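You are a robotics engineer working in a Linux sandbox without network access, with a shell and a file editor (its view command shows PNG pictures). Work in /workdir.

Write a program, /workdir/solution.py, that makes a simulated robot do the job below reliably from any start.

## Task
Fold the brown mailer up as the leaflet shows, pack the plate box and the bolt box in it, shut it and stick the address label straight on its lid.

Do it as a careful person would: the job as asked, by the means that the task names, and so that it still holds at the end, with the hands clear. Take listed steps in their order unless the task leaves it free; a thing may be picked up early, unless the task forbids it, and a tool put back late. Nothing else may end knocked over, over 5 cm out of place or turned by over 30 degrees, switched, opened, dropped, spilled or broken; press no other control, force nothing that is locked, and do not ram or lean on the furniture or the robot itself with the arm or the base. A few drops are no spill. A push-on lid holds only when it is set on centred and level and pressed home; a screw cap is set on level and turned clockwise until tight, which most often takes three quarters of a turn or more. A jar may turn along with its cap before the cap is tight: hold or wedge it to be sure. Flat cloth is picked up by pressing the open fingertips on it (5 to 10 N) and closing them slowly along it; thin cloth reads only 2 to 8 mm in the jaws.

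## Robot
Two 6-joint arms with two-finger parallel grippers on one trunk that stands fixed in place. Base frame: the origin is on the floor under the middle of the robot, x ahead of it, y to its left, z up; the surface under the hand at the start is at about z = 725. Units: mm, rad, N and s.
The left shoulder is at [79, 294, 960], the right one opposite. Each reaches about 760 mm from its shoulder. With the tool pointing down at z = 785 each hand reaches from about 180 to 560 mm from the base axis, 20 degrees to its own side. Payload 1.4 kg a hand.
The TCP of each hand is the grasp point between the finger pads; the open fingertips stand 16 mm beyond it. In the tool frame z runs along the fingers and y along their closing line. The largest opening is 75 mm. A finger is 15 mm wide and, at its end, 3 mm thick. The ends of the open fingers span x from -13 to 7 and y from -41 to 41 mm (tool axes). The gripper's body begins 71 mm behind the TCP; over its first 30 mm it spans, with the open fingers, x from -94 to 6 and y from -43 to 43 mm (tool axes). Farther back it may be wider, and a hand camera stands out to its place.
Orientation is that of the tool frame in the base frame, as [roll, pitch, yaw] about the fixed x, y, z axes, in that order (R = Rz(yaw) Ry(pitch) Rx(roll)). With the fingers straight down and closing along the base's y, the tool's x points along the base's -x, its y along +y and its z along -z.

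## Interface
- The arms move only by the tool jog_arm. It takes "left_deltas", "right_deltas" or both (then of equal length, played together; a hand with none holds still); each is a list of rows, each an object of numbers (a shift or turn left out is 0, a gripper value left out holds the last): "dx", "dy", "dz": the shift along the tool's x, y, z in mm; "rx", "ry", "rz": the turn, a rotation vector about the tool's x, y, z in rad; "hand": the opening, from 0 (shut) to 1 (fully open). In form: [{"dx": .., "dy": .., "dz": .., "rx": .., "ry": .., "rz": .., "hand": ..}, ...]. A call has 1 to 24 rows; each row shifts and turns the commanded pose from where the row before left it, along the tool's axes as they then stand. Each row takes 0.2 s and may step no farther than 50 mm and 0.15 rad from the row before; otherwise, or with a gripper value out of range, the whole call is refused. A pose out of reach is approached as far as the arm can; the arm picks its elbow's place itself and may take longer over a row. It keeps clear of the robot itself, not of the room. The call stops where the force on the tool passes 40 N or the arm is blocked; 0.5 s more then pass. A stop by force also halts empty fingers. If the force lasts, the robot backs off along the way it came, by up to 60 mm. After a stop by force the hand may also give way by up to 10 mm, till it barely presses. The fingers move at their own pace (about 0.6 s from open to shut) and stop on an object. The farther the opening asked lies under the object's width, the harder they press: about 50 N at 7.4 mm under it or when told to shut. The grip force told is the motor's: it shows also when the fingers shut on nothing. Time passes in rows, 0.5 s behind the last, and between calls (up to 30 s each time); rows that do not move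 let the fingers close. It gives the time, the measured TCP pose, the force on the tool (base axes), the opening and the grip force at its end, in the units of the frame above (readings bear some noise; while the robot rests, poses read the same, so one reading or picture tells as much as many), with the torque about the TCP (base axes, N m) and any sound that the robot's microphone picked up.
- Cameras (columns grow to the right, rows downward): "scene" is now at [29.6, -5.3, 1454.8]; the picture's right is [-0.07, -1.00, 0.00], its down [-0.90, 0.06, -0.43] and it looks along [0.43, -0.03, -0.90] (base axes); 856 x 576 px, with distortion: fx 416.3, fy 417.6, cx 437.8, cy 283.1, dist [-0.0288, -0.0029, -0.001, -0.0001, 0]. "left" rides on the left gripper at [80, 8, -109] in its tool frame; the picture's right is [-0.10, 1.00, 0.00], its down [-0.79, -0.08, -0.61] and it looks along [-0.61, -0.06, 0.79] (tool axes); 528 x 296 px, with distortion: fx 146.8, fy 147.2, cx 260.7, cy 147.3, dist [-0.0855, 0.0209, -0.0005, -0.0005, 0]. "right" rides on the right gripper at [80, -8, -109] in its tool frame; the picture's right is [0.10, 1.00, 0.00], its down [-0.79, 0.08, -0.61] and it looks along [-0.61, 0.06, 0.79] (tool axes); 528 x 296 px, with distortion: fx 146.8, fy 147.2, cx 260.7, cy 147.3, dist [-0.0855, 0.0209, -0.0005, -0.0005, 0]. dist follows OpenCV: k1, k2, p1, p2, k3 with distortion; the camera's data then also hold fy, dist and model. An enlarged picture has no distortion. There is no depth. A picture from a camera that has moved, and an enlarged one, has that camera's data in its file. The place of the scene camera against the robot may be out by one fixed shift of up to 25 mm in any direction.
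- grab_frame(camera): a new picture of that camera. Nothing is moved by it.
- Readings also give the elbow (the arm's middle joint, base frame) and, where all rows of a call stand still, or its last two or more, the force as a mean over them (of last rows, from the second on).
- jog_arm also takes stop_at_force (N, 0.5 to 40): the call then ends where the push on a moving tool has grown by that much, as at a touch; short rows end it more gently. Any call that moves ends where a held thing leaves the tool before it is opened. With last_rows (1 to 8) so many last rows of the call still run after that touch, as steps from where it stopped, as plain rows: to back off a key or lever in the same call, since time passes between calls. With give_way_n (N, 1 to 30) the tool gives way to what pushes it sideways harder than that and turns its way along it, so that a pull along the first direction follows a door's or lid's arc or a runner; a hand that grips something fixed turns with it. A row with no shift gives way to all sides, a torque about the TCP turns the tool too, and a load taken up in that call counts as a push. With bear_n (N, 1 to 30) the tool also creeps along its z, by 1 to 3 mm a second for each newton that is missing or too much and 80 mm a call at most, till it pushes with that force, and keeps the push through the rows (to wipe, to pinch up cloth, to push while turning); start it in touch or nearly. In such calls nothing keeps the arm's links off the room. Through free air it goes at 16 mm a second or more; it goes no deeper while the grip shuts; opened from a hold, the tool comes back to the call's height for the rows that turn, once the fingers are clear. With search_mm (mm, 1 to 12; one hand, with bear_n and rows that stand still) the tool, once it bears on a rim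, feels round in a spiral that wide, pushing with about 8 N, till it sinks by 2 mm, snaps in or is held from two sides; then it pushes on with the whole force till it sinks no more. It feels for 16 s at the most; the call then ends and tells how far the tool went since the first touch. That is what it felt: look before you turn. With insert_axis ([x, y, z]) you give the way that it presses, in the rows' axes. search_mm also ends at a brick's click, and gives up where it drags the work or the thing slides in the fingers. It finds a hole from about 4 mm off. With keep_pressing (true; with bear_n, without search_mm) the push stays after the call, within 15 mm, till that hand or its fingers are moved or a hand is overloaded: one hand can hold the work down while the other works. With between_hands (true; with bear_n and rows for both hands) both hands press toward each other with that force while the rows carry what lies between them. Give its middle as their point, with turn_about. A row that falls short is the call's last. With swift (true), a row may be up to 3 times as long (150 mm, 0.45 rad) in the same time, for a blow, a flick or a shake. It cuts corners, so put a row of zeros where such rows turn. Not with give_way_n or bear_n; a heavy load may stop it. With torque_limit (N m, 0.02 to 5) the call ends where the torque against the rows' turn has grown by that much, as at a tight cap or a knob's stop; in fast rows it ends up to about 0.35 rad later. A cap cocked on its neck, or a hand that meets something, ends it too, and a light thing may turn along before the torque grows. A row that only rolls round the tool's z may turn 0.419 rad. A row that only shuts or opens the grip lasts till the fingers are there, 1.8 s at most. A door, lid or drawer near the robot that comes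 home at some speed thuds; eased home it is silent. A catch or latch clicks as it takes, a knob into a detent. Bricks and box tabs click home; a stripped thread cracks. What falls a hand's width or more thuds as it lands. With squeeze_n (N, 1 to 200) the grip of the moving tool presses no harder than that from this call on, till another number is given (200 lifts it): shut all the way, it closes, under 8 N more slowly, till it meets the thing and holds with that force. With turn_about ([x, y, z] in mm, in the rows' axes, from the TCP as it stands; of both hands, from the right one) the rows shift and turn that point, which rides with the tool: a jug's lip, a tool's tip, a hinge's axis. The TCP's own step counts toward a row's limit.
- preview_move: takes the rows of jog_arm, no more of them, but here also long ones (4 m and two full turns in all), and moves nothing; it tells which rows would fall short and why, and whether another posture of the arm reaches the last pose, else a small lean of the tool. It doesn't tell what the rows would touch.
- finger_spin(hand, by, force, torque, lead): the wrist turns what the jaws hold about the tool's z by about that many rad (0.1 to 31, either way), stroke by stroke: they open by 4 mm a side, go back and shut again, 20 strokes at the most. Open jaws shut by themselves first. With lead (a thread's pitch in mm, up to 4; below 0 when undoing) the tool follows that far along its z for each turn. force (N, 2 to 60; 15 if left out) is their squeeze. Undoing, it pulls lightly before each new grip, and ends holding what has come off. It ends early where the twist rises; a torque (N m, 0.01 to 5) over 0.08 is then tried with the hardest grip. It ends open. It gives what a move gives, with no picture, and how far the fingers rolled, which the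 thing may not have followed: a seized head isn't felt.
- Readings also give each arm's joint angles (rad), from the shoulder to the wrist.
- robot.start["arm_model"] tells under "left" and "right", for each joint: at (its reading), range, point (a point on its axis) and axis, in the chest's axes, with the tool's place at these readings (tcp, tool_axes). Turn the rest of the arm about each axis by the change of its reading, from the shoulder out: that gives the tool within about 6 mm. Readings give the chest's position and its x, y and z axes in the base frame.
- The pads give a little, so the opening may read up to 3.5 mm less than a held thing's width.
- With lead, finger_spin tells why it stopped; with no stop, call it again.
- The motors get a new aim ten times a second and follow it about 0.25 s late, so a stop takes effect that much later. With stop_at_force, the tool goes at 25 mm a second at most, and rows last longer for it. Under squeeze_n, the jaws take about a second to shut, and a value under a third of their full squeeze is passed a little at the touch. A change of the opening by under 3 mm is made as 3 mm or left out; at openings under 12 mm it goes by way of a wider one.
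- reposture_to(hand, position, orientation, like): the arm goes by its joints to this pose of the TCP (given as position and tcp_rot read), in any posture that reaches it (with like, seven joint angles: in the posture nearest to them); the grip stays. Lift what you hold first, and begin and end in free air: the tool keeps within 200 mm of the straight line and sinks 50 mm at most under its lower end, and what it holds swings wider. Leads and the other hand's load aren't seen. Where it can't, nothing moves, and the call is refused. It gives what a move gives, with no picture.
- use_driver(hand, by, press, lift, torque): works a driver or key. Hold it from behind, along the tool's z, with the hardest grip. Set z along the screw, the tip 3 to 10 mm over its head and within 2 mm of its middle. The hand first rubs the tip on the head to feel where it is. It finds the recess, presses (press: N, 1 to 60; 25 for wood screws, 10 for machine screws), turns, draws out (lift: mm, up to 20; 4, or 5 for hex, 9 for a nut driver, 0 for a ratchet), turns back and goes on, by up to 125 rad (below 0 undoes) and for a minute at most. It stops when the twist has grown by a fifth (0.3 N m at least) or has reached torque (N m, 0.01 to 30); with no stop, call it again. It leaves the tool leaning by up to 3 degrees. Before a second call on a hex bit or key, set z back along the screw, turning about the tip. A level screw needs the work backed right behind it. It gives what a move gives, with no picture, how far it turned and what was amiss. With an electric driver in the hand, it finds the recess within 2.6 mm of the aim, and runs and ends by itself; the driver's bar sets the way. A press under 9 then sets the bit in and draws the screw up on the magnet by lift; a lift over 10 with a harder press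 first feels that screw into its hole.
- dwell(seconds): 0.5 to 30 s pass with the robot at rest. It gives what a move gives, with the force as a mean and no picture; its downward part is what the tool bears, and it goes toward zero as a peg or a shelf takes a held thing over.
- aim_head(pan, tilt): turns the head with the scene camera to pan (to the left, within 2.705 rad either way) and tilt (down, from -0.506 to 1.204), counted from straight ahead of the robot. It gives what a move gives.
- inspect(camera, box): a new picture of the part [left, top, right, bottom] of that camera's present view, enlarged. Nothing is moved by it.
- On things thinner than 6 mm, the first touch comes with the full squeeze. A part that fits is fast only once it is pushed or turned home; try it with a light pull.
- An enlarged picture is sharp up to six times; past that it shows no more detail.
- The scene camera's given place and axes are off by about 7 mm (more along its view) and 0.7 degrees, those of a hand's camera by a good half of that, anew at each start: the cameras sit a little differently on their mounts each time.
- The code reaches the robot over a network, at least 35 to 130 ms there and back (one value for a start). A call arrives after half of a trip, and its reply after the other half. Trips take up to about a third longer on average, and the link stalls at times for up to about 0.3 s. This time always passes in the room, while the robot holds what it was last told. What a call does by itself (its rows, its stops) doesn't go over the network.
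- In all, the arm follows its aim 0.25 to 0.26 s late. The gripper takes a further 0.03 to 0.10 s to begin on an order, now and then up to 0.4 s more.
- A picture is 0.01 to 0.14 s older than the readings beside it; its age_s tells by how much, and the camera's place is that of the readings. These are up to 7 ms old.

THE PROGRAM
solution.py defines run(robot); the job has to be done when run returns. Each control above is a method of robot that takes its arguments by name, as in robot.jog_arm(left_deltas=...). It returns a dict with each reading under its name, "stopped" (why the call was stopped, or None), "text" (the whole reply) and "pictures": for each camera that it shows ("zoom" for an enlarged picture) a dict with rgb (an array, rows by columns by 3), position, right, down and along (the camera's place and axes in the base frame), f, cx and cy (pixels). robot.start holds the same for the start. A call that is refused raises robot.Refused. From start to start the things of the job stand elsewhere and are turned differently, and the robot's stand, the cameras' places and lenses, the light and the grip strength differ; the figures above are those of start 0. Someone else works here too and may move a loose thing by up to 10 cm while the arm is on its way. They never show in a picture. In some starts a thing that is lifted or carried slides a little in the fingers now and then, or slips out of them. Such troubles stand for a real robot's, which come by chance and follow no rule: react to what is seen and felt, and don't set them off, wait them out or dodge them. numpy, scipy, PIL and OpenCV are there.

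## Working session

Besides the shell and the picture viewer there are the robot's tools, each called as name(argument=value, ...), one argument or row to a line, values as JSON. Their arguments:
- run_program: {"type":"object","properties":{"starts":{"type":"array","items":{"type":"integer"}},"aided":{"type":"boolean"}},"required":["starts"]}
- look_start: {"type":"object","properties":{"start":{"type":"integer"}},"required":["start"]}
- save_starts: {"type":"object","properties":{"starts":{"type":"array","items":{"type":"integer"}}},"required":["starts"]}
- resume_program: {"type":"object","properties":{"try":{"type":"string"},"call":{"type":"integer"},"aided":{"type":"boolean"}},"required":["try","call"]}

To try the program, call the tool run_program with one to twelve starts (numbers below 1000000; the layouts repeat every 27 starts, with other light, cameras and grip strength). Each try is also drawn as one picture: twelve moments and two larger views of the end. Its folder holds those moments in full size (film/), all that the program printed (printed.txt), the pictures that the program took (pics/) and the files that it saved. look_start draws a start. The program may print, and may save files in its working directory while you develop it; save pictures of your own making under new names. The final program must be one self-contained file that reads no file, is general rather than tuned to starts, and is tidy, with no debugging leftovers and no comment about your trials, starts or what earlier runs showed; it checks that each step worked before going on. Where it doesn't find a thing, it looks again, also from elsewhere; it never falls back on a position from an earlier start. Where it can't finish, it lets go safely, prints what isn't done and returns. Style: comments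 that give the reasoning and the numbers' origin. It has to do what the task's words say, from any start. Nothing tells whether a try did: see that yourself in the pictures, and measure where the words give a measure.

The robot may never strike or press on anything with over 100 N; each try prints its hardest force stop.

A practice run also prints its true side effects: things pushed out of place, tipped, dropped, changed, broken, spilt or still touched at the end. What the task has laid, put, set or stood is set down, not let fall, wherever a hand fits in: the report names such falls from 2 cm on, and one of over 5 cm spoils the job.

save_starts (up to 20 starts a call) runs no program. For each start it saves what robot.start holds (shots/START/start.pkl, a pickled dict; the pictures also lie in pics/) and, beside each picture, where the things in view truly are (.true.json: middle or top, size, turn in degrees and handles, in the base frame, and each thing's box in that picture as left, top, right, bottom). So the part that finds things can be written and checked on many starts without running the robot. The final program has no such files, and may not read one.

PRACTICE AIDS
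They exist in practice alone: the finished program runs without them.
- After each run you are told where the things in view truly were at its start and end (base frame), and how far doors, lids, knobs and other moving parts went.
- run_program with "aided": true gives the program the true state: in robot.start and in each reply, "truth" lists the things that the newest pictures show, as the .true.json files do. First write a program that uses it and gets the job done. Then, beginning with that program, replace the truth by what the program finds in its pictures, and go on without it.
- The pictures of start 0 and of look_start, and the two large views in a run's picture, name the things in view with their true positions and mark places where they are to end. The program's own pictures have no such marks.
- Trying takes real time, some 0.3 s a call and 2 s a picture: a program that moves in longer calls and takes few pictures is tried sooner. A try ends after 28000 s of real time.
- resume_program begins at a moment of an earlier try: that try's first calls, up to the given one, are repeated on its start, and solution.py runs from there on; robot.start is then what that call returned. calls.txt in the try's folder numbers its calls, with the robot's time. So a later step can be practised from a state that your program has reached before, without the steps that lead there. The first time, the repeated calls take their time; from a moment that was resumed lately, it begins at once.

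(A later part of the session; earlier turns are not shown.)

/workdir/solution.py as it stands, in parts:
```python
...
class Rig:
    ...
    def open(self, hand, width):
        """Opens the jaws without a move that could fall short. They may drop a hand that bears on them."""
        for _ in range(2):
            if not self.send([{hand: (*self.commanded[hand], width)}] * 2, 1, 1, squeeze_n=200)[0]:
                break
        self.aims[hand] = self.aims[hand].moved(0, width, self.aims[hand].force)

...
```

View /workdir/tmp/packed.png

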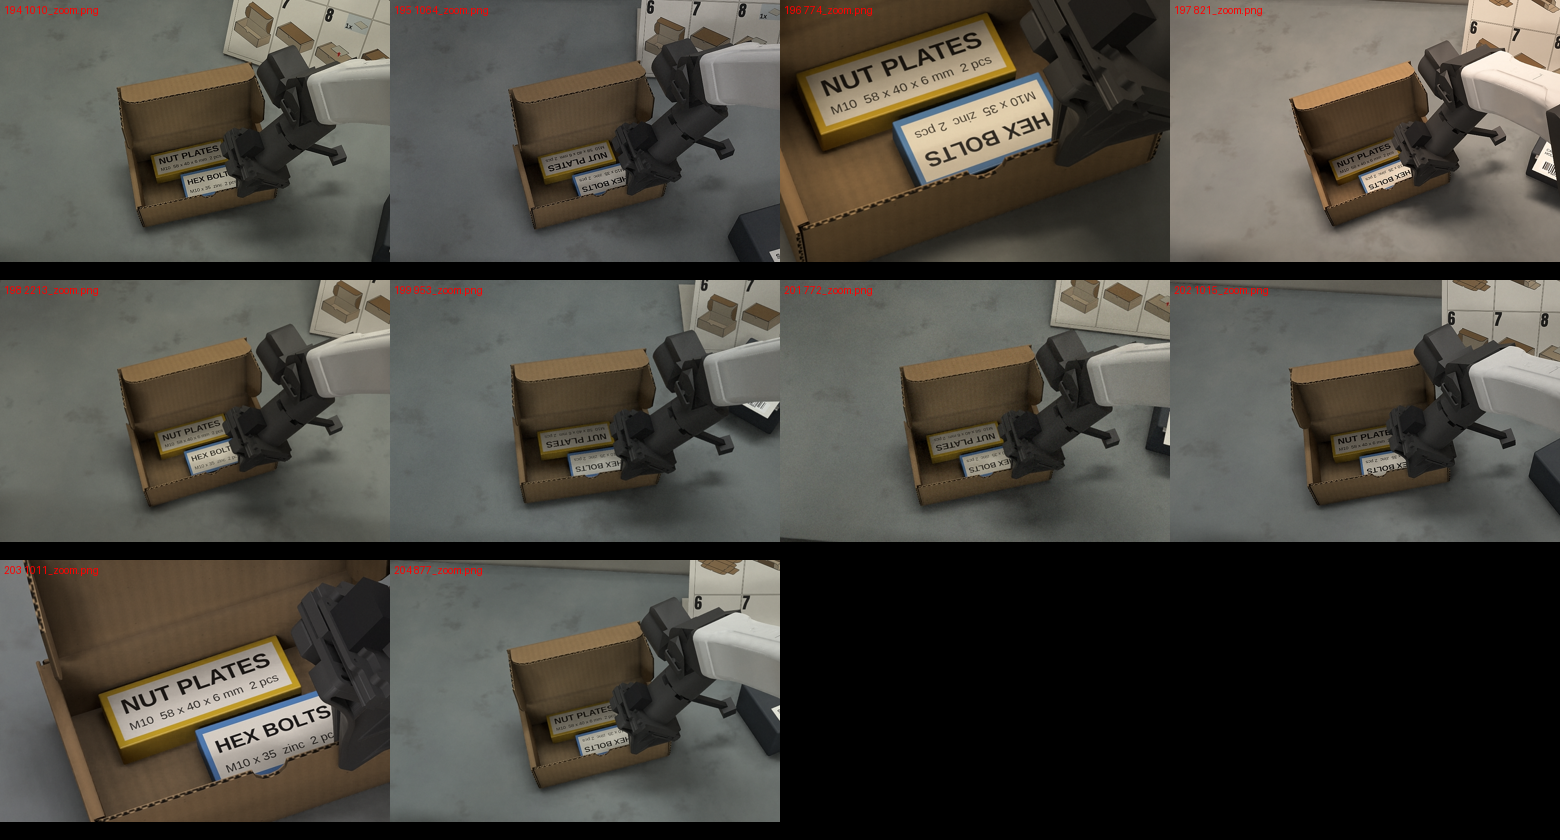

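View /workdir/runs/149_start203/film.png

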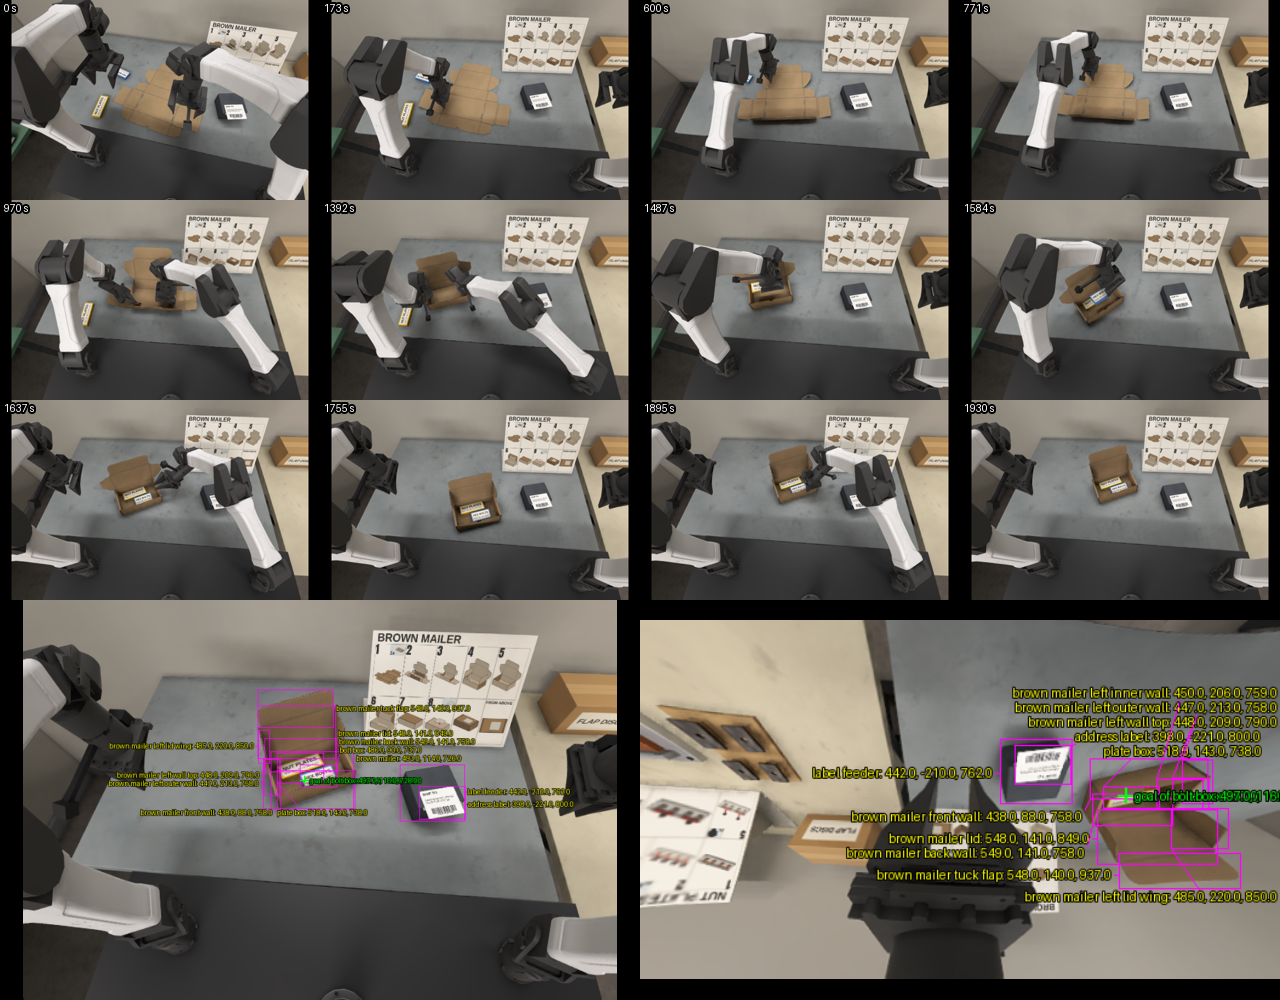

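```bash
cd /workdir; ls -l --time-style=+%H:%M runs/149_*/film.png | awk '{print $6,$7}'; cmp solution.py runs/149_start204/solution.py && echo same-as-tested; python3 - <<'EOF'
from PIL import Image, ImageDraw
import glob
M=Image.new('RGB',(1560,3*330))
for i,s in enumerate((194,195,196,197,198,199,201,202,204)):
    f=sorted(glob.glob(f'runs/149_start{s}/pics/*_zoom.png'),key=lambda f:int(f.split('/')[-1].split('_')[0]))[-1]
    im=Image.open(f).convert('RGB'); im.thumbnail((520,330)); ImageDraw.Draw(im).text((4,4),str(s),fill=(255,0,0)); M.paste(im,((i%3)*520,(i//3)*330))
M.save('tmp/ends.png')
EOF
sed -n 1,8p solution.py; tail -16 solution.py; grep -niE "#.*\b(start [0-9]|trial|batch|earlier run|debug|todo)" solution.py | head
```

```text
00:00 runs/149_start194/film.png
00:00 runs/149_start195/film.png
00:00 runs/149_start196/film.png
00:00 runs/149_start197/film.png
00:00 runs/149_start198/film.png
00:00 runs/149_start199/film.png
00:00 runs/149_start201/film.png
00:00 runs/149_start202/film.png
00:00 runs/149_start203/film.png
00:00 runs/149_start204/film.png
same-as-tested
"""Folds the mailer, packs the two boxes in it, shuts it and sticks the address label on its lid.

The blank is known as a set of panels and creases. Fitting that model to the scene camera's pictures gives the
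mailer's place and every crease's angle, so each fold is checked by a look and repeated if it fell short.
The arms are soft and read several degrees wrong: they are calibrated on the flat blank first, and forces are
exerted by commanding the pose at which the bent joints give them. The mailer is slid or dragged to where each
fold has room. Lengths are in mm, forces in N, and angles in degrees unless they are said to be in rad.
"""
        if abs(wrap(self.blocks["label"].yaw - self.mailer.yaw)) > 5:
            raise GiveUp("the label does not lie straight")


def run(robot):
    job = Job(robot)
    steps = {"find the mailer": job.get_ready, "raise front and back wall": job.fold_walls,
             "fold the left side": lambda: job.fold_side("left"), "fold the right side": lambda: job.fold_side("right"),
             "pack the boxes": job.pack_boxes, "shut the box": job.shut, "stick the label on": job.label}
    for count, step in enumerate(steps.values()):
        try:
            job.persist(step)
        except Exception as reason:       # whatever the fault, the hands must not stay on the box
            print(f"Stopped: {reason}. Not done: {', '.join(list(steps)[count:])}.")
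            break
    job.finish()
```

View /workdir/tmp/ends.png

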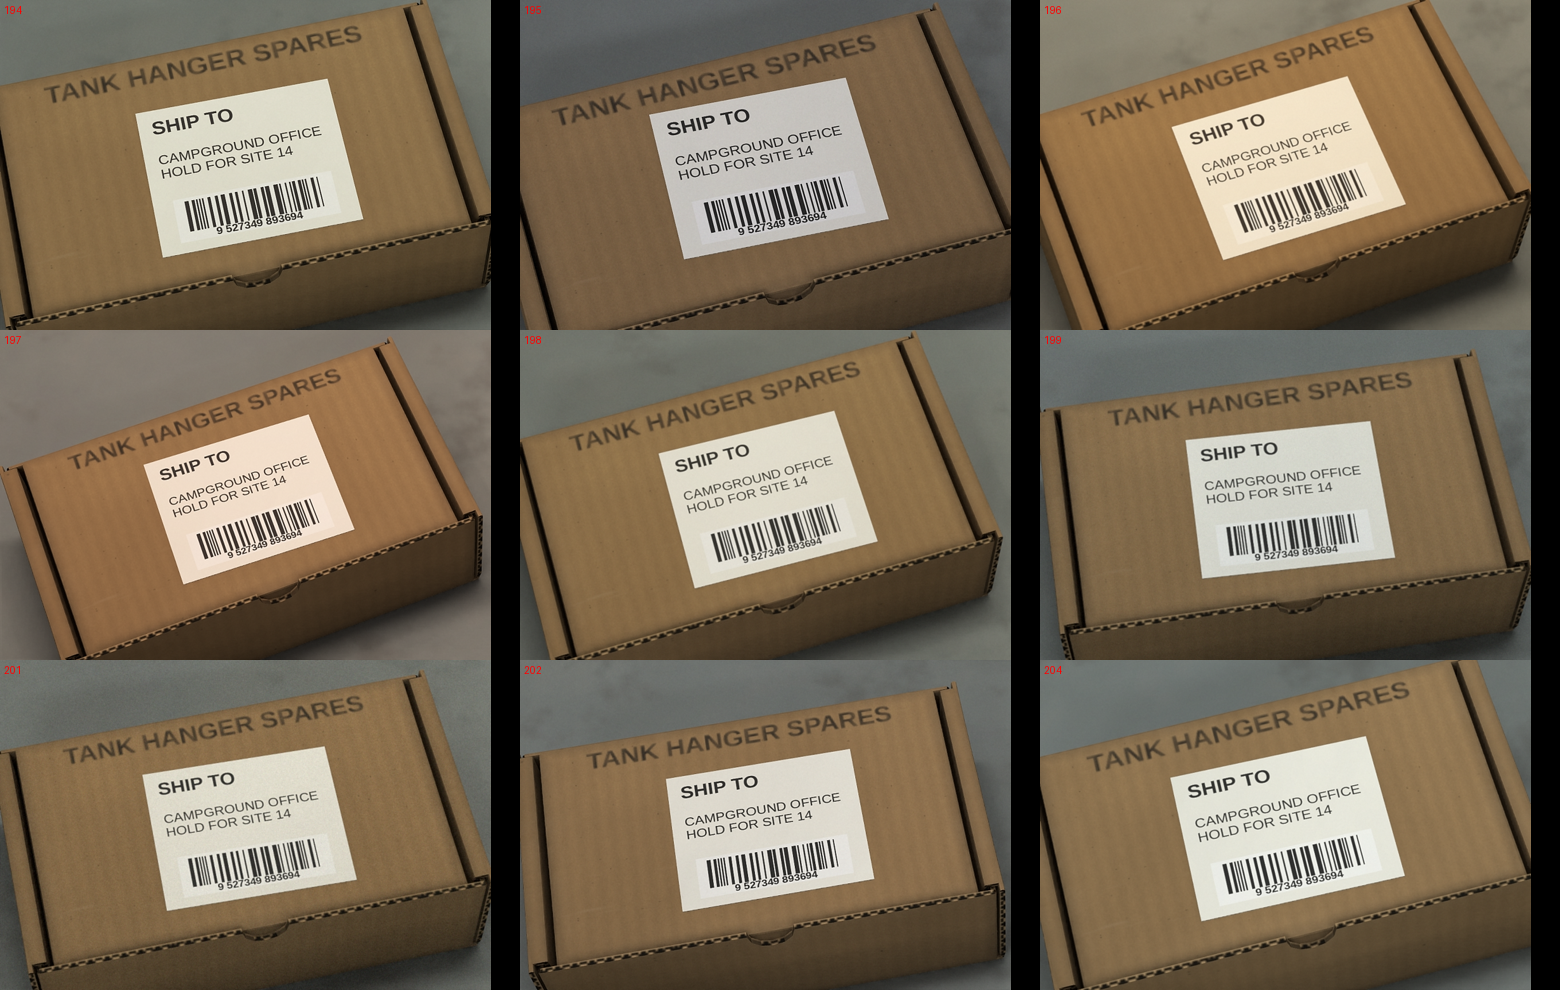

